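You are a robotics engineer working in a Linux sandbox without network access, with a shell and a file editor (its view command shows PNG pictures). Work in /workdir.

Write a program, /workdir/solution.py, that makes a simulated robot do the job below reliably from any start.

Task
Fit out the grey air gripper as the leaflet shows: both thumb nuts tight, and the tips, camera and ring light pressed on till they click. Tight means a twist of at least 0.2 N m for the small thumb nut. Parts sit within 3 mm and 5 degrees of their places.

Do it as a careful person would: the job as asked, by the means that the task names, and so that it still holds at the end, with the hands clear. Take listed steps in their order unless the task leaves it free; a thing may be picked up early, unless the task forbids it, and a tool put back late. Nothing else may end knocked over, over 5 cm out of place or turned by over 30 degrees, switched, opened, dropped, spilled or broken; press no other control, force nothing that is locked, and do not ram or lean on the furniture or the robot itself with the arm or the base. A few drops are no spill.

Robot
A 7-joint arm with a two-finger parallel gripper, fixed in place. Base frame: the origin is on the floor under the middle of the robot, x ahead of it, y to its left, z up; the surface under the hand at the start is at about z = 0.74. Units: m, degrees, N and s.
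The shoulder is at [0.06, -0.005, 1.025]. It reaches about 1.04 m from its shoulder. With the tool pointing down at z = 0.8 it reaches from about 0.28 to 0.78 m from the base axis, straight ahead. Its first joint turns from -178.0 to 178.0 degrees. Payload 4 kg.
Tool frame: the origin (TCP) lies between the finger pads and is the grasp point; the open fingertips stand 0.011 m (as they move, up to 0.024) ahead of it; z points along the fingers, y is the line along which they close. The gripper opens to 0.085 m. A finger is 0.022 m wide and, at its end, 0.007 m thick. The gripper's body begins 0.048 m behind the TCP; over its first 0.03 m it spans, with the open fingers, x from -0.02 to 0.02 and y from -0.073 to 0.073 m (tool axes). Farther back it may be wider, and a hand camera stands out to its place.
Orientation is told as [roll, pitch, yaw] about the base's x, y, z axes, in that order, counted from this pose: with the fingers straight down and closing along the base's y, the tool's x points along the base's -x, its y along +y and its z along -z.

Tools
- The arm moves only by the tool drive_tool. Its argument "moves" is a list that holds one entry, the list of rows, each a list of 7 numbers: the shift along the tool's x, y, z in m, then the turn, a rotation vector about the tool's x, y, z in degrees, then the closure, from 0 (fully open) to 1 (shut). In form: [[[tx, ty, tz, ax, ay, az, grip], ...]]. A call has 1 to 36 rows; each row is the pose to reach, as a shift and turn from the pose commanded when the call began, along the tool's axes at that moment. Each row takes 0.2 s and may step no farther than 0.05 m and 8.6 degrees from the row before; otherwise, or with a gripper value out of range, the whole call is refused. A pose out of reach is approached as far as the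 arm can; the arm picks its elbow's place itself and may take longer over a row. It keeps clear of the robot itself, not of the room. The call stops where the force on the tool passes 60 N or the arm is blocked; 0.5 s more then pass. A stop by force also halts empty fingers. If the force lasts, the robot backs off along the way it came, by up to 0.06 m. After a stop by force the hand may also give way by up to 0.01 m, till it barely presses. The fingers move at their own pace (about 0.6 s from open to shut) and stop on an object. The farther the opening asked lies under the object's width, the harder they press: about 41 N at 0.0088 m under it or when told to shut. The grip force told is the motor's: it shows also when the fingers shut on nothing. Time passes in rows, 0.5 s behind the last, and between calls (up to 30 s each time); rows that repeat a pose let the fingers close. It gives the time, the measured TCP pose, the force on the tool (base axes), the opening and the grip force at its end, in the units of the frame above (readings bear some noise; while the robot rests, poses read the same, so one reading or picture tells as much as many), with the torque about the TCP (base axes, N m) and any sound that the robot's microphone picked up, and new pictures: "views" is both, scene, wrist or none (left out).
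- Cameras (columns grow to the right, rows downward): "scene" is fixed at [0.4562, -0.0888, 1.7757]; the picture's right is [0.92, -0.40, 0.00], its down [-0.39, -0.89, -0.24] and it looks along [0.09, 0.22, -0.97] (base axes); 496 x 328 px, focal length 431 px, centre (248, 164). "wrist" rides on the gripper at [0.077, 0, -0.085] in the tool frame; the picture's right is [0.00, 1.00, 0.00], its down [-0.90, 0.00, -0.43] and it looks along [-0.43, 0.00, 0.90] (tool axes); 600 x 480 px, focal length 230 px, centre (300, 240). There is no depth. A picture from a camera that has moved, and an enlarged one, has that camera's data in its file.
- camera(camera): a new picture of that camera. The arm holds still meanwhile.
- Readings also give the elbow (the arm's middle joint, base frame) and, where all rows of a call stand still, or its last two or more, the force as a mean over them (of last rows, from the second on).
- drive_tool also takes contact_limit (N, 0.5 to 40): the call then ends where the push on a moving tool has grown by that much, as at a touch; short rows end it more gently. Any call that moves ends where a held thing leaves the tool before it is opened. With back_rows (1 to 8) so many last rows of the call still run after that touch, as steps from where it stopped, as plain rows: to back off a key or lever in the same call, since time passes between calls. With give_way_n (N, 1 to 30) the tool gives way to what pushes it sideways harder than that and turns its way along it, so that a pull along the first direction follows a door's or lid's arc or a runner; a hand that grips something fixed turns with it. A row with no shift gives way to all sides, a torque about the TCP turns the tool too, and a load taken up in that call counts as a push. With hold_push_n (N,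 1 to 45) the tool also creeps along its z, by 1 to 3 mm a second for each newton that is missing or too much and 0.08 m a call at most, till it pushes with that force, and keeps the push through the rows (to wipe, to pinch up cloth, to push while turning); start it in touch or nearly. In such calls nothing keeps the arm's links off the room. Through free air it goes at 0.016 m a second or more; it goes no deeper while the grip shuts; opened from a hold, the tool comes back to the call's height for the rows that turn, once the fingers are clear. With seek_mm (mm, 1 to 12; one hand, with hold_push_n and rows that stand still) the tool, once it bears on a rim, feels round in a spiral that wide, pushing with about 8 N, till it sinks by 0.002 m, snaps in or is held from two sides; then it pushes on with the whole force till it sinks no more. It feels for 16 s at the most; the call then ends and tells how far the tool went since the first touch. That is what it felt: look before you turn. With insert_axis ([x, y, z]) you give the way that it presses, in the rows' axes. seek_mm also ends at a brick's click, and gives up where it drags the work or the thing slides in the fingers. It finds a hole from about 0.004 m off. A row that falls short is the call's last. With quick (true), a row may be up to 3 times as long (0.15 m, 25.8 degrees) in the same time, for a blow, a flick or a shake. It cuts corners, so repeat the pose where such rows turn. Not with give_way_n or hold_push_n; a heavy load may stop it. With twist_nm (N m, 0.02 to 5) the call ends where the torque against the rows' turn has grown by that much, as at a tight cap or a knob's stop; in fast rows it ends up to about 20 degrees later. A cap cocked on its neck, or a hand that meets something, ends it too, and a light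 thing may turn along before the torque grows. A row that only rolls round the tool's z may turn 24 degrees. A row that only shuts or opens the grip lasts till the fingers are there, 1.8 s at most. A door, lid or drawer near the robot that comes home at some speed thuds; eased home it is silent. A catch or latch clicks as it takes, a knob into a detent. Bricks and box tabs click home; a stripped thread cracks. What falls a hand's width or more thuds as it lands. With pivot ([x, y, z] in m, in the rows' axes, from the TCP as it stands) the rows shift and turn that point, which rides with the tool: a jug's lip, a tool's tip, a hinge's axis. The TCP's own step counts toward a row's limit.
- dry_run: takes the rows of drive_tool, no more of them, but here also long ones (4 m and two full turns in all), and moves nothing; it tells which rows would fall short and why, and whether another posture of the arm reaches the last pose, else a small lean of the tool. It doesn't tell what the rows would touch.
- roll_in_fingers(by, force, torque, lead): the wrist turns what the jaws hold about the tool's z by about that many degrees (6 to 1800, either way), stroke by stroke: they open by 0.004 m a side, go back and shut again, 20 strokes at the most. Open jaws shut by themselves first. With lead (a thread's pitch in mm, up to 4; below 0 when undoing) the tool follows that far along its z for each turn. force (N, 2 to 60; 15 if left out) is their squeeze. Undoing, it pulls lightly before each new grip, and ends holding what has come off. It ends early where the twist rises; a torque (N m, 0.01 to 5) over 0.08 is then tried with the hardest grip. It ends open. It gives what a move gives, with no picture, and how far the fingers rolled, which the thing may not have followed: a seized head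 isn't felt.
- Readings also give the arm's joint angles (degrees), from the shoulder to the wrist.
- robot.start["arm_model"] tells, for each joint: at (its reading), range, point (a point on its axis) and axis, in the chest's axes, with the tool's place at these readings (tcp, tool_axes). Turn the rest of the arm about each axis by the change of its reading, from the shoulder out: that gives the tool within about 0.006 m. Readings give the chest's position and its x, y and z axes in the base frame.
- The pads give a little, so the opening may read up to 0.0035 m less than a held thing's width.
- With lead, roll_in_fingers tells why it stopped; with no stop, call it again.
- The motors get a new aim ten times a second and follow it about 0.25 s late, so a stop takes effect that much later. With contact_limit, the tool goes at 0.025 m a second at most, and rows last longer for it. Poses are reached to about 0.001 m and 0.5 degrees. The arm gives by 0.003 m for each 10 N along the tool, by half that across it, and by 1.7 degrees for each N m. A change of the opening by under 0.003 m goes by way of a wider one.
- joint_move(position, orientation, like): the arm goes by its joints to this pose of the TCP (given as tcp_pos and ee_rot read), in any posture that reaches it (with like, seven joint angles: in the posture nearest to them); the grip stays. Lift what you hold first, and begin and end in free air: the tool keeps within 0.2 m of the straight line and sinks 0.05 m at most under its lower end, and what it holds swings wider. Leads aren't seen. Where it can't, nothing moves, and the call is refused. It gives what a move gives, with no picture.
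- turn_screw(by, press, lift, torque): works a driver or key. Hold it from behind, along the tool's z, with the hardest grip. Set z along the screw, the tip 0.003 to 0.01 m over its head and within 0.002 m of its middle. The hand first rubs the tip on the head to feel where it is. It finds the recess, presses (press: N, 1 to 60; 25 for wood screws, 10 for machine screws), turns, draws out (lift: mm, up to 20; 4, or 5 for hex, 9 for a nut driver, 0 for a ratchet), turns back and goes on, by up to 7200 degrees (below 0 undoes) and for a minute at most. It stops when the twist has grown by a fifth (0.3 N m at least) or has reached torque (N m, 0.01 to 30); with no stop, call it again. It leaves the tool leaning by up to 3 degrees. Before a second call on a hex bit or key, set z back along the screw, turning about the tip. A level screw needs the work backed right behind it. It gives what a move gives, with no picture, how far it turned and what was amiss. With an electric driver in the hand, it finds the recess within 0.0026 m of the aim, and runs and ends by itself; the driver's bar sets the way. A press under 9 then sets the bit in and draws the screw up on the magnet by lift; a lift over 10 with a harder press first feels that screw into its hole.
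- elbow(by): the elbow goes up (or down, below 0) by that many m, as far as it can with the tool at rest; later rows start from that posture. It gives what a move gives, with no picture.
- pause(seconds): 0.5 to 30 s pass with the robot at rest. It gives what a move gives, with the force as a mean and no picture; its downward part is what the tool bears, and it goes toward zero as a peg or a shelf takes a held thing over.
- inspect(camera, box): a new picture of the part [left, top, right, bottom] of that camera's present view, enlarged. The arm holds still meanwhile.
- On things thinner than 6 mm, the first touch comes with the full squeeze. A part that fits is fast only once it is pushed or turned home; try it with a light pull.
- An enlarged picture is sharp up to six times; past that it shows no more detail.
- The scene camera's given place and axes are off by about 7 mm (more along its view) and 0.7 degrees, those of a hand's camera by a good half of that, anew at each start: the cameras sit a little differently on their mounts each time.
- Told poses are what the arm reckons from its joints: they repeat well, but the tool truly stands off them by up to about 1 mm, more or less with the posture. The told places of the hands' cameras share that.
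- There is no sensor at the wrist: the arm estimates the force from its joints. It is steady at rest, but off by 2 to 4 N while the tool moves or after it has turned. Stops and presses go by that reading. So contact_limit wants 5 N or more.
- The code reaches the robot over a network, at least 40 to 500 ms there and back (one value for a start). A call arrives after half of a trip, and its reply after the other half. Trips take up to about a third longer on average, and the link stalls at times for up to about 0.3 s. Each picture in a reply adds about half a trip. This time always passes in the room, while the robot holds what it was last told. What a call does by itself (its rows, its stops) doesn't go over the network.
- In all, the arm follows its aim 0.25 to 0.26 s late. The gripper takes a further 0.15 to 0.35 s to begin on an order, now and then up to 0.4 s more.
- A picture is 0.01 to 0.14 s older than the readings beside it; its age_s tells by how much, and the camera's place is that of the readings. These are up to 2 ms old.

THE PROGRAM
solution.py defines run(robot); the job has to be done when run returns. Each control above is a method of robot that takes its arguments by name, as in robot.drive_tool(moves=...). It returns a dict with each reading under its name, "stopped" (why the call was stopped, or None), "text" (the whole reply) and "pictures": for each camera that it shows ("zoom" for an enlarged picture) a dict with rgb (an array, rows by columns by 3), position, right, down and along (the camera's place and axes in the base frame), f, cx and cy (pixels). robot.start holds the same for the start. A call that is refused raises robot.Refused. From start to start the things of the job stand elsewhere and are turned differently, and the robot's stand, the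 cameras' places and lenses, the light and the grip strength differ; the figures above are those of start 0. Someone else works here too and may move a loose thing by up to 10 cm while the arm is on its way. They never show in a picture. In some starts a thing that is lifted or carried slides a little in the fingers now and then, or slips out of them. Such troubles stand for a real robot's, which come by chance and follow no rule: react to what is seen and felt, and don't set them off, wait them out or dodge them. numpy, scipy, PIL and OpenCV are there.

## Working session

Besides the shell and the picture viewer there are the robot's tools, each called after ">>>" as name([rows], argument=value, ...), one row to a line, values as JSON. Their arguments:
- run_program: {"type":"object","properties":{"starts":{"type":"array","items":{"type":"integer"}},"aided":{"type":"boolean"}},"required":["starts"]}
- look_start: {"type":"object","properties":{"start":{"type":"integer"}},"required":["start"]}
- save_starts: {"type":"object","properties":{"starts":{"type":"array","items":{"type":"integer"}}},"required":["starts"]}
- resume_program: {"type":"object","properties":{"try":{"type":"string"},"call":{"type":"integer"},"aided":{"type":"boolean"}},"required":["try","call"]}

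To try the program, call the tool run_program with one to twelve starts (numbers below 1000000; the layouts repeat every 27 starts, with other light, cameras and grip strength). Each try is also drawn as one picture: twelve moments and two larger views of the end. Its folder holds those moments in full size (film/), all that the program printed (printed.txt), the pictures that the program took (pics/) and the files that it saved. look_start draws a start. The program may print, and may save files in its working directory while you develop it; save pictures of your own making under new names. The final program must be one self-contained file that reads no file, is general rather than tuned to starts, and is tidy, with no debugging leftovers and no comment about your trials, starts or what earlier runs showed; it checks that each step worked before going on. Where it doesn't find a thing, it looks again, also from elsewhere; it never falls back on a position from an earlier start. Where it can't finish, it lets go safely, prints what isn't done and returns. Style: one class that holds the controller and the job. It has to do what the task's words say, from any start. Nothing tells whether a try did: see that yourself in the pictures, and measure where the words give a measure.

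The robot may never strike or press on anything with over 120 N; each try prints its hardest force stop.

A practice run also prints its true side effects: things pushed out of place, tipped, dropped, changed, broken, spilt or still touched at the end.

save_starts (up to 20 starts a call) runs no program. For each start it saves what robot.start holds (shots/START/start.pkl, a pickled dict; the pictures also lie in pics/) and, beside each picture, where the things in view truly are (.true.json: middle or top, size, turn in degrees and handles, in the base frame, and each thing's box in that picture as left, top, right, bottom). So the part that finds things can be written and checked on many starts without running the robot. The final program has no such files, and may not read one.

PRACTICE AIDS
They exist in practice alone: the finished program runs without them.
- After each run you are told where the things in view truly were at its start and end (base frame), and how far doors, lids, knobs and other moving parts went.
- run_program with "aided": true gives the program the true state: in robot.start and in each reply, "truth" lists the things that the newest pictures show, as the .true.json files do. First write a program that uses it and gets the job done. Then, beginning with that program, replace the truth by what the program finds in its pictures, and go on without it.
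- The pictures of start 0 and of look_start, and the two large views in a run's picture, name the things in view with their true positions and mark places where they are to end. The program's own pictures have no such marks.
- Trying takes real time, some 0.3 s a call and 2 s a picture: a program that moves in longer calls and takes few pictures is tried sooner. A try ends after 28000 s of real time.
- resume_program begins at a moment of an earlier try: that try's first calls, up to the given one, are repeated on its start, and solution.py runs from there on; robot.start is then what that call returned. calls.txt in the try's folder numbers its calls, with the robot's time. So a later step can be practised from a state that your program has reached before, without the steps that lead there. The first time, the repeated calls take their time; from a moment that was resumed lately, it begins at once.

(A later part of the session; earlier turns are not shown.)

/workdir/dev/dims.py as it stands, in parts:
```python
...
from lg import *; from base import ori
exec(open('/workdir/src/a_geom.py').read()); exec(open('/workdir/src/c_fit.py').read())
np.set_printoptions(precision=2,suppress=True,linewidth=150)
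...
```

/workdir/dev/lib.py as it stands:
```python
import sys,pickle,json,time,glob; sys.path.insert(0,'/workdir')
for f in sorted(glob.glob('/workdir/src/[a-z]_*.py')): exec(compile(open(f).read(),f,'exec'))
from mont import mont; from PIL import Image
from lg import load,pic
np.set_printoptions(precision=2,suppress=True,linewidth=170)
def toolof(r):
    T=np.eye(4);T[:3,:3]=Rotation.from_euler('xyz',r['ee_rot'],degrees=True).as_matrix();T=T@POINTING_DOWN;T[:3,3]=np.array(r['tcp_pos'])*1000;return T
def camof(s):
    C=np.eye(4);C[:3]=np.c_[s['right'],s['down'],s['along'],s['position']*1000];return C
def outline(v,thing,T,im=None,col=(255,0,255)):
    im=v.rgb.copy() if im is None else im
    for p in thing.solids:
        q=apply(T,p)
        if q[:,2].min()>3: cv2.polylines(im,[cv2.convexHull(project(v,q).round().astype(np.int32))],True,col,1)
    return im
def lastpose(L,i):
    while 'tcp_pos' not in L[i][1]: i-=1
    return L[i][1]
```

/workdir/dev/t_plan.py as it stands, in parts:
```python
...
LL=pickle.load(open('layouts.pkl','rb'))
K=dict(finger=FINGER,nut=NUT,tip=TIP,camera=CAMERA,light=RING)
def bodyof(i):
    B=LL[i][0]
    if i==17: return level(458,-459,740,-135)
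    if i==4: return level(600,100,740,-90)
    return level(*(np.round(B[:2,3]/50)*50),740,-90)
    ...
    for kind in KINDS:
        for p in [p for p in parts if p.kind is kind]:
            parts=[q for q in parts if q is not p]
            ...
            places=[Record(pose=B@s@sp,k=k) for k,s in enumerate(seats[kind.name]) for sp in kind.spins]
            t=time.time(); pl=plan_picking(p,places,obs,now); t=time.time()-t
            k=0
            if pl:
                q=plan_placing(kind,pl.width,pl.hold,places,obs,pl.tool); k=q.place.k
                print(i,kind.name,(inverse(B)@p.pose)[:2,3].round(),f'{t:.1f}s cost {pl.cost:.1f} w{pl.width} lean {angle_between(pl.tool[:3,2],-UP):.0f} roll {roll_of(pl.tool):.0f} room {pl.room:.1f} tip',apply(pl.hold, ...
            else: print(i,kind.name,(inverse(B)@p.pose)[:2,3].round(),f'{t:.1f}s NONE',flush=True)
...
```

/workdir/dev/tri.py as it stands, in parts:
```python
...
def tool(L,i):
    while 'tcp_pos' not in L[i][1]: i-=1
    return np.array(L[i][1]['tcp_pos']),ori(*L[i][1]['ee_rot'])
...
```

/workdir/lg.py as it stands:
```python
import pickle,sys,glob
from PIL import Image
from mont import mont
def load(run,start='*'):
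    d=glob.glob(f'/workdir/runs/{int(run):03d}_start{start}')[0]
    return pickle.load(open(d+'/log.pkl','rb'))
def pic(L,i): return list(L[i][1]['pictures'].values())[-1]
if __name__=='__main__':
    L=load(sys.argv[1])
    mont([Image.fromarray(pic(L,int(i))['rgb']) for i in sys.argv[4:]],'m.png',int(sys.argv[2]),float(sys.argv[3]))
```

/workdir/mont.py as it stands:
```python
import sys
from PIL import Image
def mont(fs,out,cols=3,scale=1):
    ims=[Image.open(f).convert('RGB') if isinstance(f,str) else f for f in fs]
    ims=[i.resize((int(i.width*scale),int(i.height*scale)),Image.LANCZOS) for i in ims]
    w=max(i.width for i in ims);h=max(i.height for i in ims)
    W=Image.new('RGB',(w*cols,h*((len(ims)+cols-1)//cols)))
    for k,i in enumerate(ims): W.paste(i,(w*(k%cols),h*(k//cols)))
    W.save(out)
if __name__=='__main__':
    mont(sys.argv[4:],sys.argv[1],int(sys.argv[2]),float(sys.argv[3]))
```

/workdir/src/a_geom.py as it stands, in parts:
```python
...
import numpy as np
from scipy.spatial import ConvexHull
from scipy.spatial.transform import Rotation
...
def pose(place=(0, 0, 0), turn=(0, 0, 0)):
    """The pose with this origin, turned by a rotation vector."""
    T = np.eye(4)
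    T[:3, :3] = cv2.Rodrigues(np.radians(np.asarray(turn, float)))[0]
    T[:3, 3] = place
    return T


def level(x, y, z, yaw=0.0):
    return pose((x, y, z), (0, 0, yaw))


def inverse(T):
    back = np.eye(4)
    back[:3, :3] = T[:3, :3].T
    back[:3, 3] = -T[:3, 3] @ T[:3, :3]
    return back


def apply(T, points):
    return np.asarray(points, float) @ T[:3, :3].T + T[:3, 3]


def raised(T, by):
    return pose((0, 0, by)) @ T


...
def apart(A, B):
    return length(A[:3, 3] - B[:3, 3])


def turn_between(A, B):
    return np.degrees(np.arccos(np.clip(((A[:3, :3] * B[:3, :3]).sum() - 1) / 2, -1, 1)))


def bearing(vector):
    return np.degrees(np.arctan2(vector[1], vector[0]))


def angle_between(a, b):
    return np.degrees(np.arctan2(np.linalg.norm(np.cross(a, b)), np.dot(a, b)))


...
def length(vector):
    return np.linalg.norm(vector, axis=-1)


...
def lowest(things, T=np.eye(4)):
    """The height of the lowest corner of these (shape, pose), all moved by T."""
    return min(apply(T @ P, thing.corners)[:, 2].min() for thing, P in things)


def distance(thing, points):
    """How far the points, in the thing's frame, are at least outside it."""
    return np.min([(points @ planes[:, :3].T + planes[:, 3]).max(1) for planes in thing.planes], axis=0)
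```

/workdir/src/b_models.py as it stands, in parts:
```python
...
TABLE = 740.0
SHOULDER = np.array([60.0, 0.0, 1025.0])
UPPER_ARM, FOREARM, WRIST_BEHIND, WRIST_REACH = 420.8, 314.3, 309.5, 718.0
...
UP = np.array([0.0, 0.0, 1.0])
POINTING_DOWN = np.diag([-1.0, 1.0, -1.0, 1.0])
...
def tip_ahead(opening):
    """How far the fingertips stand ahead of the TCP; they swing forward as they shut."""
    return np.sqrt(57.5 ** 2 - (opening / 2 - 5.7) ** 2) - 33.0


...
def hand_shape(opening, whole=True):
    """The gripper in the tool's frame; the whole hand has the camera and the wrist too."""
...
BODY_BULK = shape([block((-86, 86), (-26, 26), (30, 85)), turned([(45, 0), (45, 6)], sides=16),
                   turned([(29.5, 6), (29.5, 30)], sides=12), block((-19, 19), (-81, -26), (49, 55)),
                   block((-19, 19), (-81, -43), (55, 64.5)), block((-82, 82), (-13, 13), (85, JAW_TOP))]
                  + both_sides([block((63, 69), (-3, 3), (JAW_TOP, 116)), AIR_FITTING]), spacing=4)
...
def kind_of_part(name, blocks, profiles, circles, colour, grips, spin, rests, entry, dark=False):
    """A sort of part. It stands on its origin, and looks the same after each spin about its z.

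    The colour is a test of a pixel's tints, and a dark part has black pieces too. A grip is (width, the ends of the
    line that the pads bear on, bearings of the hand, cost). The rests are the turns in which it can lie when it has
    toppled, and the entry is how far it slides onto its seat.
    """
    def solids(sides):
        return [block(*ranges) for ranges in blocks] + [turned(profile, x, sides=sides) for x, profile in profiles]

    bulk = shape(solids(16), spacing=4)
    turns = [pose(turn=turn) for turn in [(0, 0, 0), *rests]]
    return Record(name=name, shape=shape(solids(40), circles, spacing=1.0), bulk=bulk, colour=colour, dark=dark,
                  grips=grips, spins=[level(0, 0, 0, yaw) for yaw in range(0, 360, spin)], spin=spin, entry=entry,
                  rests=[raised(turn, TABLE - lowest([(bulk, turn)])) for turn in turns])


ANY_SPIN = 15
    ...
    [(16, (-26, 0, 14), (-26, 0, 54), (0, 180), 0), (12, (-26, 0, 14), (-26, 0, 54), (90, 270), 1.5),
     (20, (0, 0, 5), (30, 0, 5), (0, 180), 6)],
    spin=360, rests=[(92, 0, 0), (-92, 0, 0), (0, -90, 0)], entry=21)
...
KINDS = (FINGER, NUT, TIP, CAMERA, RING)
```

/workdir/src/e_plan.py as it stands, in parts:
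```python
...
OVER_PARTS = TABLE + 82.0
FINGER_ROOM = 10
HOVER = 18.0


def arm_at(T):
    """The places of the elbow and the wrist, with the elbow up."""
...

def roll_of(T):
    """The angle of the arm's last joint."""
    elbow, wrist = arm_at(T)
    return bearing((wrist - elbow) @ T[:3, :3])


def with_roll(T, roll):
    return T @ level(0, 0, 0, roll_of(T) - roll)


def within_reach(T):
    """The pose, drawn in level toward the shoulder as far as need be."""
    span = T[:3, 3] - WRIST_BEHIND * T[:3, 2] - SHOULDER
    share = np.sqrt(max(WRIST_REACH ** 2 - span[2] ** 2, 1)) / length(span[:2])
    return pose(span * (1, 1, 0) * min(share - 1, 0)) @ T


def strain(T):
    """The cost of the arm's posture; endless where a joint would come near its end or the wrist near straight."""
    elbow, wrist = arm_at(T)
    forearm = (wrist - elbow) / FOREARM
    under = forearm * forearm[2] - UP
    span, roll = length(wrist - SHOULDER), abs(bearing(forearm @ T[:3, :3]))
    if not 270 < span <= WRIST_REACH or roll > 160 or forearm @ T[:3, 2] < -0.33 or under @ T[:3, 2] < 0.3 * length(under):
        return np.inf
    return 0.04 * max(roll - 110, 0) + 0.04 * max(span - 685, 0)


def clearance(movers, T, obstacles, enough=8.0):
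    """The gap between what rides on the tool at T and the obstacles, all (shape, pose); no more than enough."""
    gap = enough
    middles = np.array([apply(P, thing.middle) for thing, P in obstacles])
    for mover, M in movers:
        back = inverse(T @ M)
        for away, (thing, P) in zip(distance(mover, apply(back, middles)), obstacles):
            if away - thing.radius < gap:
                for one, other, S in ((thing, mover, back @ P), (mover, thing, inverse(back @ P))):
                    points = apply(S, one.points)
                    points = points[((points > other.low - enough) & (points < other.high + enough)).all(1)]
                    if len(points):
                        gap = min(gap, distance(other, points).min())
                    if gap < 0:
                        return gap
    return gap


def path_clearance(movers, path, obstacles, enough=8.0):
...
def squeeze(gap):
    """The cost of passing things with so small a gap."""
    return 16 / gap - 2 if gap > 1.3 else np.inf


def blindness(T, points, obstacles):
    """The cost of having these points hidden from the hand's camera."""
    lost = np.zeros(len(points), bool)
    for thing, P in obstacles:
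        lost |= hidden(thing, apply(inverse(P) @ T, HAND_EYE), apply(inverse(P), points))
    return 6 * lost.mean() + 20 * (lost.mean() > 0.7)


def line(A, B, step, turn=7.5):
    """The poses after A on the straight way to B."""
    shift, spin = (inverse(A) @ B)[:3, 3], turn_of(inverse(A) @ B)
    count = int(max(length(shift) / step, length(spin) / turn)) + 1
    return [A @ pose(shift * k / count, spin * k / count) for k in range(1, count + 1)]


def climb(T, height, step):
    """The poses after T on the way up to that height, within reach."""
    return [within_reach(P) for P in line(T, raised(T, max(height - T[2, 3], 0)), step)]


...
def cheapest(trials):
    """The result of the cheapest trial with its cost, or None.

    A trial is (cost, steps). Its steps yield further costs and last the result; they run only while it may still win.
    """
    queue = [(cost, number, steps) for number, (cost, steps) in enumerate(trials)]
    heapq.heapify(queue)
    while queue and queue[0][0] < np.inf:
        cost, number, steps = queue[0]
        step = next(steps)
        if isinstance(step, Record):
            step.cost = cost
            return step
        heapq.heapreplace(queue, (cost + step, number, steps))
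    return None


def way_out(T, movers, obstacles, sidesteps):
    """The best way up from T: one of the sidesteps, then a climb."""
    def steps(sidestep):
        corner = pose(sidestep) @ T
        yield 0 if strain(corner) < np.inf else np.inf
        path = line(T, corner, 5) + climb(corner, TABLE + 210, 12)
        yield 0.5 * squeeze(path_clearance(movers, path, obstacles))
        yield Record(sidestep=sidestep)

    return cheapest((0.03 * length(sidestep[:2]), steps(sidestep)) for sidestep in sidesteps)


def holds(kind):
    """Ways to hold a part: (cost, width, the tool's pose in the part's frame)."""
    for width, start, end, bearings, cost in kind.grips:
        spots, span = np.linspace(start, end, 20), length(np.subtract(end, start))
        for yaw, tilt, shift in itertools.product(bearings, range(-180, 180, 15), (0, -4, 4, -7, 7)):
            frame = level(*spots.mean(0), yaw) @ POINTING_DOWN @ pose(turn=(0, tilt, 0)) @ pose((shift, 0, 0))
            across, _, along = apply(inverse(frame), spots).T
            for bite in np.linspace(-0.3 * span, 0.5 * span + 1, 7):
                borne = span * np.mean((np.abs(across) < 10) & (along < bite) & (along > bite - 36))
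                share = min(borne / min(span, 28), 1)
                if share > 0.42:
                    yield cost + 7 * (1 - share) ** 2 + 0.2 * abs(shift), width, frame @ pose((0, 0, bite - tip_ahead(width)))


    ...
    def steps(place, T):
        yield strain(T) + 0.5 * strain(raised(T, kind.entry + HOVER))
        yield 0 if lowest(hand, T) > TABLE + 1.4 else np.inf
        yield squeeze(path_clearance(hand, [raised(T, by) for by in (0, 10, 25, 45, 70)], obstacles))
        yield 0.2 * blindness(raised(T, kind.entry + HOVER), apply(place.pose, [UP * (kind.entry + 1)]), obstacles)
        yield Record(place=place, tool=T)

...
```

```bash
cd /workdir && python - <<'E'
s=open('src/e_plan.py').read()
s=s.replace("HOVER = 18.0\n","HOVER = 18.0\nAMPLE = 6.0\n").replace("enough=8.0","enough=AMPLE")
s=s.replace("return 16 / gap - 2 if gap > 1.3 else np.inf","return 20 / gap - 20 / AMPLE if gap > 1.3 else np.inf")
s=s.replace('''        step = next(steps)
        if isinstance(step, Record):
            step.cost = cost
            return step
        heapq.heapreplace(queue, (cost + step, number, steps))
''','''        for step in steps:
            if isinstance(step, Record):
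                step.cost = cost
                return step
            cost += step
            if cost > queue[0][0] + 0.5:
                break
        heapq.heapreplace(queue, (cost, number, steps))
''').replace("The result of the cheapest trial with its cost, or None.","The result, with its cost, of a trial that is about the cheapest; or None.")
s=s.replace('''        path = line(T, corner, 5) + climb(corner, TABLE + 210, 12)
        yield 0.5 * squeeze(path_clearance(movers, path, obstacles))
''','''        yield 0.5 * squeeze(path_clearance(movers, [corner] + climb(corner, TABLE + 210, 12), obstacles))
        yield 0 if all(clearance(movers, P, obstacles) > least for P in line(T, corner, 5)) else np.inf
''').replace('''    return cheapest((0.03 * length(sidestep[:2]), steps(sidestep)) for sidestep in sidesteps)''','''    least = min(clearance(movers, T, obstacles) - 0.4, 2)
    return cheapest((0.03 * length(sidestep), steps(sidestep)) for sidestep in sidesteps)''')
s=s.replace("for bite in np.linspace(-0.3 * span, 0.5 * span + 1, 7):","for bite in np.linspace(-0.2 * np.ptp(along), along.max() + 2, 7):")
s=s.replace("(0, -4, 4, -7, 7)","(0, -4, 4, -7.5, 7.5)")
open('src/e_plan.py','w').write(s)
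E
cd dev; export OMP_NUM_THREADS=1 OPENBLAS_NUM_THREADS=1; (timeout 550 python t_plan.py $(seq 0 9) > /tmp/p1 &  timeout 550 python t_plan.py $(seq 10 19) > /tmp/p2; wait); cat /tmp/p1 /tmp/p2 | grep -Ev 'cost [0-3]\.[0-9] '; cat /tmp/p1 /tmp/p2 | wc -l
```

```text
0 finger [ 29. -84.] 0.6s NONE
3 finger [  53. -101.] 0.4s cost 4.0 w12 lean 0 roll -150 room 6.0 tip [-26.   0.  27.] [0. 0. 3.] [0. 0. 3.] place 1.1 roll 8
4 finger [-48. -99.] 0.8s cost 9.6 w20 lean 0 roll -39 room 6.0 tip [22.5  0.   4.7] [0. 0. 3.] [0. 0. 3.] place 1.8 roll 87
4 rubber tip [-315.  147.] 5.0s cost 4.8 w15 lean 30 roll -49 room 6.0 tip [-0.6  0.   8.8] [0. 0. 3.] [0. 0. 3.] place 2.8 roll 64
5 camera [ 38. -69.] 4.4s cost 8.2 w20 lean 15 roll 93 room 6.0 tip [ 7.   0.  43.6] [0. 0. 3.] [-9. -5.  3.] place 0.9 roll -0
6 rubber tip [ 48. -47.] 2.4s cost 9.7 w15 lean 45 roll 3 room 6.0 tip [-0.4  0.  10.2] [-13.  -8.   3.] [-9.  5.  3.] place 4.0 roll -56
6 camera [-53.  52.] 1.6s cost 5.6 w20 lean 15 roll -22 room 6.0 tip [ 0.9  0.5 42.5] [0. 0. 3.] [0. 0. 3.] place 1.4 roll 84
7 finger [181. 165.] 1.4s cost 5.1 w16 lean 30 roll 98 room 6.0 tip [-17.3   0.   26.8] [0. 0. 3.] [-22.  12.   3.] place 2.3 roll -65
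7 rubber tip [  17. -101.] 3.2s cost 4.5 w15 lean 15 roll 82 room 6.0 tip [6.4 0.  4.7] [0. 0. 3.] [0. 0. 3.] place 1.7 roll 57
8 finger [-16.  65.] 0.4s NONE
12 thumb nut [-74.  45.] 1.4s NONE
14 finger [ -38. -105.] 0.5s cost 6.2 w16 lean 15 roll -67 room 4.1 tip [-20.5   0.   25.5] [-14.   5.   3.] [-5.  9.  3.] place 1.2 roll 93
15 camera [-237.  179.] 0.9s cost 4.3 w29 lean 15 roll -84 room 6.0 tip [-0.3  0.  18.8] [0. 0. 3.] [-5.  9.  3.] place 1.2 roll 23
16 finger [106.  58.] 0.8s cost 8.3 w20 lean 0 roll -65 room 6.0 tip [15.   0.   4.7] [0. 0. 3.] [0. 0. 3.] place 1.2 roll -94
17 finger [362. 116.] 0.7s cost 5.9 w16 lean 30 roll 111 room 6.0 tip [-23.8   0.   38.2] [0. 0. 3.] [0. 0. 3.] place 2.5 roll -65
18 finger [-91. -65.] 0.8s cost 8.2 w20 lean 0 roll -56 room 6.0 tip [15.   0.   4.7] [0. 0. 3.] [0. 0. 3.] place 1.3 roll -86
18 rubber tip [-107.    7.] 6.2s cost 4.6 w15 lean 15 roll 51 room 6.0 tip [-6.4  0.   4.7] [0. 0. 3.] [0. 0. 3.] place 1.8 roll 56
160
```

```bash
cd /workdir/dev && cat > t.py <<'E'
from t_plan import *
import lib,collections
for i,name,xy in ((0,'finger',(29,-84)),(8,'finger',(-16,65)),(12,'nut',(-74,45))):
    B=bodyof(i); parts=[Record(kind=K[n],pose=Q) for n,Q in LL[i][1]]
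    p=min(parts,key=lambda p:length((inverse(B)@p.pose)[:2,3]-xy)); kind=p.kind
    print(i,[(q.kind.name,(inverse(B)@q.pose)[:2,3].round(),round(bearing((inverse(B)@q.pose)[:,0]))) for q in parts])
    obs=[(BODY_BULK,B)]+[(q.kind.bulk,q.pose) for q in parts if q is not p]
    print('own gap',clearance([(kind.bulk,np.eye(4))],p.pose,obs))
    res=[]
    for cost,width,hold in holds(kind):
        for spin in kind.spins:
            T=p.pose@spin@hold
            if T[2,2]>-0.2: continue
            shut=[(hand_shape(width),np.eye(4))]
            if lowest(shut,T)<741.4: continue
            sp=length(arm_at(T)[1]-SHOULDER)
            if sp>760: continue
            res.append((round(clearance([(hand_shape(width+8),np.eye(4))],T,obs),1),round(cost,1),width,round(angle_between(T[:3,2],-UP)),round(sp),round(roll_of(T)),round(strain(T),1),round(clearance(shut, hold, [(kind.bulk, np.eye(4))], 1),1),apply(hold,[0,0,tip_ahead(width)]).round(1).tolist()))
    res.sort(key=lambda r:-min(r[0],4)+r[1]*.3+max(r[4]-715,0)*.1)
    for r in res[:12]: print(*r)
E
export OMP_NUM_THREADS=1 OPENBLAS_NUM_THREADS=1; python t.py
```

```text
0 [('finger', array([-209.,   33.]), 8), ('finger', array([ 29., -84.]), -93), ('thumb nut', array([-213.,  -86.]), -72), ('rubber tip', array([89., 64.]), 29), ('thumb nut', array([-138., -110.]), 41), ('rubber tip', array([244., -31.]), -144), ('camera', array([-291., -203.]), 141), ('ring light', array([260.,  29.]), 107)]
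own gap 3.1400720781460976
6.0 7.9 20 15 408 -15 inf 0.2 [14.8, 0.0, 4.1]
6.0 7.9 20 15 408 165 inf 0.2 [14.8, 0.0, 4.1]
4.5 8.4 20 0 487 -6 0.0 0.2 [22.5, 0.0, 4.7]
4.5 8.4 20 0 487 -6 0.0 0.2 [22.5, 0.0, 4.3]
4.5 8.4 20 0 487 -6 0.0 0.2 [22.5, 0.0, 4.0]
4.5 8.4 20 0 487 -6 0.0 0.2 [22.5, 0.0, 3.7]
4.5 8.4 20 0 487 -6 0.0 0.2 [22.5, 0.0, 3.3]
4.5 8.4 20 0 487 -6 0.0 0.2 [22.5, 0.0, 3.0]
4.5 8.4 20 0 487 174 inf 0.2 [22.5, -0.0, 4.7]
4.5 8.4 20 0 487 174 inf 0.2 [22.5, -0.0, 4.3]
4.5 8.4 20 0 487 174 inf 0.2 [22.5, -0.0, 4.0]
4.5 8.4 20 0 487 174 inf 0.2 [22.5, -0.0, 3.7]
8 [('finger', array([  15., -166.]), 46), ('finger', array([-16.,  65.]), 36), ('thumb nut', array([ 92., -37.]), 146), ('rubber tip', array([ -80., -243.]), 132), ('thumb nut', array([-73., -61.]), -65), ('rubber tip', array([205., -33.]), 171), ('camera', array([ -94., -157.]), -98), ('ring light', array([  98., -133.]), -44)]
own gap 6.0
-0.5 5.3 12 0 742 -163 inf 0.4 [-26.0, 7.5, 42.0]
-0.5 5.3 12 0 742 17 inf 0.4 [-26.0, 7.5, 42.0]
-2.0 4.6 12 0 739 -163 inf 0.4 [-26.0, 4.0, 42.0]
-2.0 4.6 12 0 739 17 inf 0.4 [-26.0, 4.0, 42.0]
-3.1 3.8 16 0 737 108 inf 0.2 [-18.5, 0.0, 42.0]
-3.1 3.8 16 0 737 -72 inf 0.1 [-18.5, -0.0, 42.0]
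-3.4 3.8 12 0 735 -163 inf 0.4 [-26.0, 0.0, 42.0]
-3.4 3.8 12 0 735 17 inf 0.4 [-26.0, 0.0, 42.0]
-3.8 3.1 16 0 736 107 inf 0.2 [-22.0, 0.0, 42.0]
-3.8 3.1 16 0 736 -73 inf 0.1 [-22.0, -0.0, 42.0]
-3.2 3.9 12 0 741 -163 inf 0.4 [-26.0, 7.5, 37.0]
-3.2 3.9 12 0 741 17 inf 0.4 [-26.0, 7.5, 37.0]
12 [('finger', array([ -64., -194.]), 167), ('finger', array([272., -29.]), 40), ('thumb nut', array([-115.,  -60.]), -110), ('rubber tip', array([-142., -149.]), 156), ('thumb nut', array([-74.,  45.]), 43), ('rubber tip', array([307.,  42.]), 21), ('camera', array([-246., -190.]), 113), ('ring light', array([157., -44.]), -64)]
own gap 6.0
2.4 2.9 26 0 695 172 inf 0.2 [4.0, 0.0, 10.4]
2.0 1.9 26 0 695 172 inf 0.2 [4.0, 0.0, 9.0]
0.9 1.2 26 0 695 172 inf 0.2 [4.0, 0.0, 7.6]
0.4 0.9 26 0 695 172 inf 0.2 [4.0, 0.0, 6.3]
0.3 1.2 26 0 695 -173 inf 0.2 [4.0, 0.0, 7.6]
0.3 1.9 26 0 695 -173 inf 0.2 [4.0, 0.0, 9.0]
-0.3 0.8 26 0 695 172 inf 0.2 [4.0, 0.0, 4.9]
0.3 2.9 26 0 695 -173 inf 0.2 [4.0, 0.0, 10.4]
-0.3 0.9 26 0 695 -173 inf 0.2 [4.0, 0.0, 6.3]
-0.2 3.6 26 0 699 172 inf 0.2 [7.5, 0.0, 10.4]
-1.3 0.0 26 0 691 172 inf 0.2 [0.0, 0.0, 4.9]
-1.3 0.0 26 0 691 172 inf 0.2 [0.0, 0.0, 3.5]
```

```bash
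cd /workdir && python - <<'E'
s=open('src/e_plan.py').read()
a=s.index('def roll_of'); b=s.index('def with_roll')
s=s[:a]+'''def wrist_bend(T):
    """The tool's axes in those of the forearm, which has z along it and x upward."""
    elbow, wrist = arm_at(T)
    z = (wrist - elbow) / length(wrist - elbow)
    y = np.array([wrist[1] - SHOULDER[1], SHOULDER[0] - wrist[0], 0]) / length((wrist - SHOULDER)[:2])
    return np.array([np.cross(y, z), y, z]) @ T[:3, :3]


def roll_of(T):
    """How far the hand is twisted on the forearm."""
    bend = wrist_bend(T)
    return bearing((bend[0, 0] + bend[1, 1], bend[0, 1] - bend[1, 0]))


'''+s[b:]
a=s.index('def strain'); b=s.index('def clearance')
s=s[:a]+'''def beyond(excess):
    """The cost of breaking a limit by that much."""
    return RULED_OUT + 10 * excess if excess > 0 else 0


def strain(T):
    """The cost of the arm's posture: joints near their ends, or a wrist that is straight or bent sideways."""
    up, side, ahead = wrist_bend(T)[:, 2]
    span = length(arm_at(T)[1] - SHOULDER)
    last_joint = abs(roll_of(T) - bearing((max(-up, 0.5), side)))
    return (0.04 * max(last_joint - 110, 0) + 0.15 * max(last_joint - 150, 0) + 0.04 * max(span - 685, 0)
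            + 5 * max(0.35 + up, 0) + beyond(span - WRIST_REACH - 0.1) + beyond(270 - span) + beyond(last_joint - 174)
            + beyond(100 * (-0.36 - ahead)) + beyond(100 * (abs(side) - 0.2 - 2.5 * abs(up))))


'''+s[b:]
s=s.replace("AMPLE = 6.0\n","AMPLE = 6.0\nRULED_OUT = 100.0\n")
s=s.replace("return 20 / gap - 20 / AMPLE if gap > 1.3 else np.inf","return 20 / max(gap, 1.3) - 20 / AMPLE + beyond(1.3 - gap)")
s=s.replace("queue[0][0] < np.inf","queue[0][0] < RULED_OUT").replace("yield 0 if strain(corner) < np.inf else np.inf","yield beyond(strain(corner) - RULED_OUT)")
s=s.replace("yield 0 if all(clearance(movers, P, obstacles) > least for P in line(T, corner, 5)) else np.inf","yield from (beyond(least - clearance(movers, P, obstacles)) for P in line(T, corner, 5))")
s=s.replace('''                    if gap < 0:
                        return gap
''','')
a=s.index('def holds')
s=s[:a]+'''def hand(opening):
    return [(hand_shape(round(opening)), np.eye(4))]


def hold_at(grip, yaw, tilt, shift, bite):
    """The tool's pose in a part's frame, and its cost. The bite is the share of the grip line that the pads pass."""
    frame = level(*grip.spots.mean(0), yaw) @ POINTING_DOWN @ pose(turn=(0, tilt, 0)) @ pose((shift, 0, 0))
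    across, _, along = apply(inverse(frame), grip.spots).T
    depth = along.min() + bite * (np.ptp(along) + 2)
    borne = grip.span * np.mean(np.clip(np.min([10.5 - np.abs(across), depth - along, along - depth + 36], 0), 0, 1))
    share = min(borne / min(grip.span, 28), 1)
    return Record(pose=frame @ pose((0, 0, depth - tip_ahead(grip.width))), width=grip.width,
                  cost=grip.cost + 7 * (1 - share) ** 2 + 0.2 * abs(shift) + beyond(4 - borne))


@functools.lru_cache(None)
def usual_holds(name):
    return [hold for kind in KINDS if kind.name == name for grip in kind.grips
            for choice in itertools.product(grip.bearings, [-7, 7, *range(-180, 180, 15)], (0, -4, 4, -7.5, 7.5),
                                            (0.3, 0.45, 0.6, 0.72, 0.85, 1))
            if (hold := hold_at(grip, *choice)).cost < RULED_OUT]


def lean_cost(T):
    lean = np.degrees(np.arccos(np.clip(-T[2, 2], -1, 1)))
    return 0.02 * lean + 0.0006 * lean ** 2 + beyond(lean - 66)


def plan_placing(kind, width, hold, places, obstacles, now=None):
    """Which of the places suits a part when the tool has the pose hold in the part's frame; or None."""
    def steps(place, T):
        hover = raised(T, kind.entry + HOVER)
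        yield strain(T) + beyond(strain(hover) - RULED_OUT)
        yield beyond(TABLE + 1.4 - lowest(hand(width), T))
        yield 0.5 * squeeze(clearance(hand(width), T, obstacles))
        yield squeeze(path_clearance(hand(width + FINGER_ROOM), [raised(T, by) for by in (0, 12, 30, 55)], obstacles))
        yield 0.1 * blindness(hover, apply(place.pose, [UP * (kind.entry + 1)]), obstacles)
        yield Record(place=place, tool=T, hover=hover)

    def first_cost(T):
        return lean_cost(T) + (0 if now is None else 0.008 * turn_between(now, T) + 0.001 * apart(now, T))

    return cheapest((first_cost(place.pose @ hold), steps(place, place.pose @ hold)) for place in places)


def usual_grasps(part, worst):
    """(hold, opening, tool pose) for those of the usual holds that shut level and cost less than worst."""
    for hold, spin in itertools.product(usual_holds(part.kind.name), part.kind.spins):
        T = part.pose @ spin @ hold.pose
        if abs(T[2, 1]) < 0.1 and T[2, 2] < -0.4 and hold.cost + lean_cost(T) < worst:
            yield hold, hold.width + FINGER_ROOM, T


def cramped_grasps(part, obstacles):
    """(hold, opening, tool pose) that are bred for the room round this part; the hand may also lean sideways."""
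    def grasp(x, grip, yaw):
        hold = hold_at(grip, yaw + x[0], *x[1:4])
        pads = pose((0, 0, tip_ahead(grip.width)))
        return hold, grip.width + 7, part.pose @ hold.pose @ pads @ pose(turn=(x[4], 0, 0)) @ inverse(pads)

    def cost(*choice):
        hold, opening, T = grasp(*choice)
        gap = min(clearance(hand(opening), P, obstacles) for P in (T, within_reach(T @ pose((0, 0, -25)))))
        return (hold.cost + lean_cost(T) + strain(T) + squeeze(gap) + 20 * abs(T[2, 1])
                + beyond(TABLE + 1.6 - lowest(hand(opening) + hand(hold.width), T)))

    tilts = (-65, 65) if part.pose[2, 2] > 0.9 else (-180, 180)
    for grip in part.kind.grips:
        anyhow = part.kind.spin == ANY_SPIN or len(grip.bearings) > 2
        for yaw in range(0, 360, 90) if anyhow or part.kind.spin == 90 else grip.bearings:
            bounds = [(-45, 45) if anyhow else (-4, 4), tilts, (-8, 8), (0.2, 1), (-8, 8)]
            bred = differential_evolution(cost, bounds, (grip, yaw), maxiter=25, popsize=6, polish=False, seed=0,
                                          x0=(0, 0, 0, 0.5, 0))
            yield from (grasp(x, grip, yaw) for x in bred.population)


def plan_picking(part, grasps, places, obstacles, now):
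    """The best of the grasps by which a part can leave the table and go to one of the places; or None."""
    kind, placings = part.kind, {}
    flat = [np.array([np.cos(a), np.sin(a), 0]) for a in np.arange(12) * np.pi / 6]

    def steps(hold, opening, T):
        opened, shut = hand(opening), hand(hold.width)
        yield strain(T)
        yield beyond(TABLE + 1.4 - lowest(shut, T))
        room = clearance(opened, T, obstacles)
        yield squeeze(room)
        yield beyond(-0.3 - clearance(shut, hold.pose, [(kind.bulk, np.eye(4))], 1))
        key = hold.pose.tobytes()
        if key not in placings:
            placings[key] = plan_placing(kind, hold.width, hold.pose, places, obstacles)
        yield placings[key].cost if placings[key] else RULED_OUT
        backs = [-T[:3, 2], *(side * np.cross(T[:3, 1], UP) for side in (1, -1))]
        coming = way_out(T, opened, obstacles, [3 * UP] + [3 * UP + back * by for back in backs for by in (15, 30, 50)])
        yield coming.cost if coming else RULED_OUT
        corner = pose(coming.sidestep) @ T
        hover = within_reach(raised(corner, max(OVER_PARTS - lowest(opened, corner), 0)))
        yield blindness(hover, apply(part.pose, kind.bulk.points[::4]), obstacles)
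        leaving = way_out(T, shut + [(kind.bulk, inverse(hold.pose))], obstacles,
                          [3 * UP, coming.sidestep] + [3 * UP + way * by for way in flat for by in (10, 25, 50)])
        yield leaving.cost if leaving else RULED_OUT
        yield Record(tool=T, hold=hold, opening=opening, hover=hover, way_in=coming.sidestep,
                     way_out=leaving.sidestep, room=room, places=places)

    return cheapest((hold.cost + lean_cost(T) + 20 * abs(T[2, 1]) + 0.006 * turn_between(now, T), steps(hold, opening, T))
                    for hold, opening, T in grasps)


def table_places(part, obstacles):
    """Poses for the part at a roomy spot in easy reach: upright, or on its side if it is upside down."""
    def cost(spot):
        room = min(distance(thing, apply(inverse(P), [spot + 40 * UP]))[0] for thing, P in obstacles)
        return max(110 - room, 0) + 0.1 * length(spot - part.pose[:3, 3])

    body = next(P for thing, P in obstacles if thing is BODY_BULK)
    spots = apply(body, [(x, y, 0) for x in range(-280, 281, 40) for y in range(-240, 1, 40)])
    spot = min((spot for spot in spots if 400 < length((spot - SHOULDER)[:2]) < 640), key=cost)
    rests = part.kind.rests[:1] if part.pose[2, 2] > -0.9 else [part.kind.rests[1] @ level(0, 0, 0, a) for a in (0, 180)]
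    return [Record(pose=level(*spot[:2], 0, yaw) @ rest, seat=None) for rest in rests for yaw in range(0, 360, 30)]


def plan_transfer(part, places, obstacles, now):
    """How to take a part straight to one of the places, or else to a free spot for a better hold; or None."""
    plan = plan_picking(part, usual_grasps(part, 3.6), places, obstacles, now)
    for bred in (False, True):
        if plan is None or plan.cost > (11 if bred else 6):
            grasps = cramped_grasps(part, obstacles) if bred else usual_grasps(part, RULED_OUT)
            other = plan_picking(part, grasps, table_places(part, obstacles), obstacles, now)
            if other and (plan is None or other.cost + 3 * (plan.places is places) < plan.cost):
                plan = other
    return plan


'''
s=s.replace("        corner = pose(sidestep) @ T\n        yield beyond(strain","        corner = within_reach(pose(sidestep) @ T)\n        yield beyond(strain").replace("yield Record(sidestep=sidestep)","yield Record(sidestep=corner[:3, 3] - T[:3, 3])")
open('src/e_plan.py','w').write(s)
s=open('src/a_geom.py').read()
s=s.replace("from scipy.spatial import ConvexHull","from scipy.optimize import differential_evolution\nfrom scipy.spatial import ConvexHull")
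open('src/a_geom.py','w').write(s)
s=open('src/b_models.py').read()
s=s.replace("(20, (0, 0, 5), (30, 0, 5), (0, 180), 6)]","(20, (0, 0, 4), (30, 0, 4), (0, 180), 4), (6, (-26, 0, 56), (-26, 0, 64), range(0, 360, 30), 5)]")
s=s.replace("    turns = [pose(turn=turn)","""    grips = [Record(width=width, spots=np.linspace(a, b, 20), span=length(np.subtract(a, b)), bearings=bearings, cost=cost)
             for width, a, b, bearings, cost in grips]
    turns = [pose(turn=turn)""")
open('src/b_models.py','w').write(s)
s=open('dev/t_plan.py').read()
s=s.replace("pl=plan_picking(p,places,obs,now)","pl=plan_transfer(p,places,obs,now)").replace("q=plan_placing(kind,pl.width,pl.hold,places,obs,pl.tool); k=q.place.k","pl.width=pl.hold.width;pl.hold=pl.hold.pose;q=plan_placing(kind,pl.width,pl.hold,pl.places,obs,pl.tool); k=getattr(q.place,'k',0)").replace("f'place {q.cost","'' if pl.places is places else 'REGRASP',f'side {np.degrees(pl.tool[2,1]):.0f} place {q.cost")
s=s.replace("for p in [p for p in parts if p.kind is kind]:","for p in sorted([p for p in parts if p.kind is kind],key=lambda p:apart(p.pose,B)):")
open('dev/t_plan.py','w').write(s)
E
cd dev; export OMP_NUM_THREADS=1 OPENBLAS_NUM_THREADS=1; cat > t.py <<'E'
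from lib import *
for yaw,tl in((180,(0,0,0)),(270,(0,0,0)),(270,(20,0,0)),(120,(-20,0,0)),(120,(0,-20,0))):
    T=pose((650,0,800),tl)@level(0,0,0,yaw)@POINTING_DOWN
    e,w=arm_at(T);up,side,ah=wrist_bend(T)[:,2]
    print(roll_of(T),bearing((w-e)@T[:3,:3]),roll_of(T)-bearing((-up,side)),up,side)
E
python t.py; (timeout 550 python t_plan.py $(seq 0 9) > /tmp/p1 &  timeout 550 python t_plan.py $(seq 10 19) > /tmp/p2; wait); cat /tmp/p1 /tmp/p2 | grep -Ev 'cost [0-3]\.[0-9] '; cat /tmp/p1 /tmp/p2 | wc -l
```

```text
-7.016709298534876e-15 -7.016709298534876e-15 -7.016709298534876e-15 -0.8272262876141668 0.0
89.99999999999999 89.99999999999999 89.99999999999999 -0.8272262876141668 0.0
89.65477824936809 112.34284871940328 112.34284871940328 -0.805246113402193 -0.336644765557854
-59.65477824936812 -82.3428487194033 -82.3428487194033 -0.805246113402193 0.336644765557854
-60.00000000000001 -60.00000000000001 -60.00000000000001 -0.32946055129043844 0.0
0 finger [ 29. -84.] 4.6s cost 8.0 w6 lean 0 roll -94 room 5.3 tip [-26.    7.5  55.5] [0. 0. 3.] [-9. -5.  3.] REGRASP side 0 place 0.2 roll -101
4 finger [-48. -99.] 1.9s cost 7.2 w12 lean 7 roll 56 room 3.9 tip [-26.   -3.8  35.6] [0. 0. 3.] [0. 0. 3.]  side 0 place 0.9 roll -13
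4 rubber tip [-315.  147.] 2.0s cost 4.9 w15 lean 30 roll -23 room 6.0 tip [-5.7  0.   7.9] [0. 0. 3.] [0. 0. 3.]  side 0 place 2.7 roll -14
5 camera [ 38. -69.] 10.7s cost 8.4 w20 lean 15 roll -107 room 5.3 tip [-6.7  0.  42.4] [0. 0. 3.] [-9. -5.  3.] REGRASP side 0 place 0.6 roll -107
6 rubber tip [ 48. -47.] 27.5s cost 9.5 w15 lean 38 roll -131 room 6.0 tip [0.1 0.  7.2] [-12.  -9.   3.] [-12.  -9.   3.] REGRASP side -0 place 2.0 roll -90
6 camera [-53.  52.] 3.9s cost 5.0 w20 lean 7 roll -26 room 5.7 tip [ 0.6  0.3 41. ] [0. 0. 3.] [0. 0. 3.] REGRASP side 0 place 0.4 roll -30
7 finger [181. 165.] 1.0s cost 5.2 w16 lean 30 roll -50 room 6.0 tip [-18.   -0.   28.2] [0. 0. 3.] [-22.  12.   3.]  side 0 place 2.8 roll 84
8 finger [-16.  65.] 1.0s cost 6.1 w6 lean 7 roll -12 room 5.9 tip [-25.7   0.5  55.6] [0. 0. 3.] [0. 0. 3.] REGRASP side 0 place 0.6 roll 2
11 rubber tip [-85. -58.] 4.8s cost 4.0 w15 lean 15 roll 125 room 6.0 tip [-3.2  0.   6.1] [0. 0. 3.] [0. 0. 3.]  side 0 place 1.2 roll 123
12 thumb nut [-74.  45.] 26.6s cost 11.0 w26 lean 7 roll -14 room 2.6 tip [6.2 4.7 6.2] [12. -3.  3.] [10.  0.  3.] REGRASP side 7 place 0.4 roll -23
14 finger [ -38. -105.] 2.1s cost 6.8 w16 lean 30 roll -49 room 6.0 tip [-26.4   0.   18.3] [-14.   5.   3.] [-14.   5.   3.]  side 0 place 2.2 roll 76
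15 camera [-237.  179.] 1.1s cost 4.8 w29 lean 15 roll -69 room 6.0 tip [-4.6  0.  18.2] [0. 0. 3.] [-2.  9.  3.]  side 0 place 1.3 roll 13
16 finger [106.  58.] 1.4s cost 7.2 w12 lean 7 roll 22 room 3.4 tip [-26.    6.8  28. ] [14.  6.  3.] [10.  0.  3.]  side 0 place 0.5 roll -8
17 finger [362. 116.] 0.3s cost 5.9 w16 lean 30 roll 139 room 6.0 tip [-26.4   0.   34.7] [0. 0. 3.] [0. 0. 3.]  side 0 place 3.4 roll -94
18 finger [-91. -65.] 1.9s cost 5.3 w20 lean 0 roll -56 room 6.0 tip [15.   0.   2.8] [0. 0. 3.] [0. 0. 3.] REGRASP side 0 place 0.1 roll -74
18 rubber tip [-107.    7.] 5.4s cost 4.5 w15 lean 15 roll 66 room 6.0 tip [-6.5  0.   5.2] [0. 0. 3.] [0. 0. 3.]  side 0 place 1.2 roll 69
19 camera [-129.   -9.] 1.6s cost 4.0 w20 lean 0 roll -75 room 6.0 tip [ 0.  0. 41.] [0. 0. 3.] [0. 0. 3.]  side 0 place 0.3 roll -41
160
```

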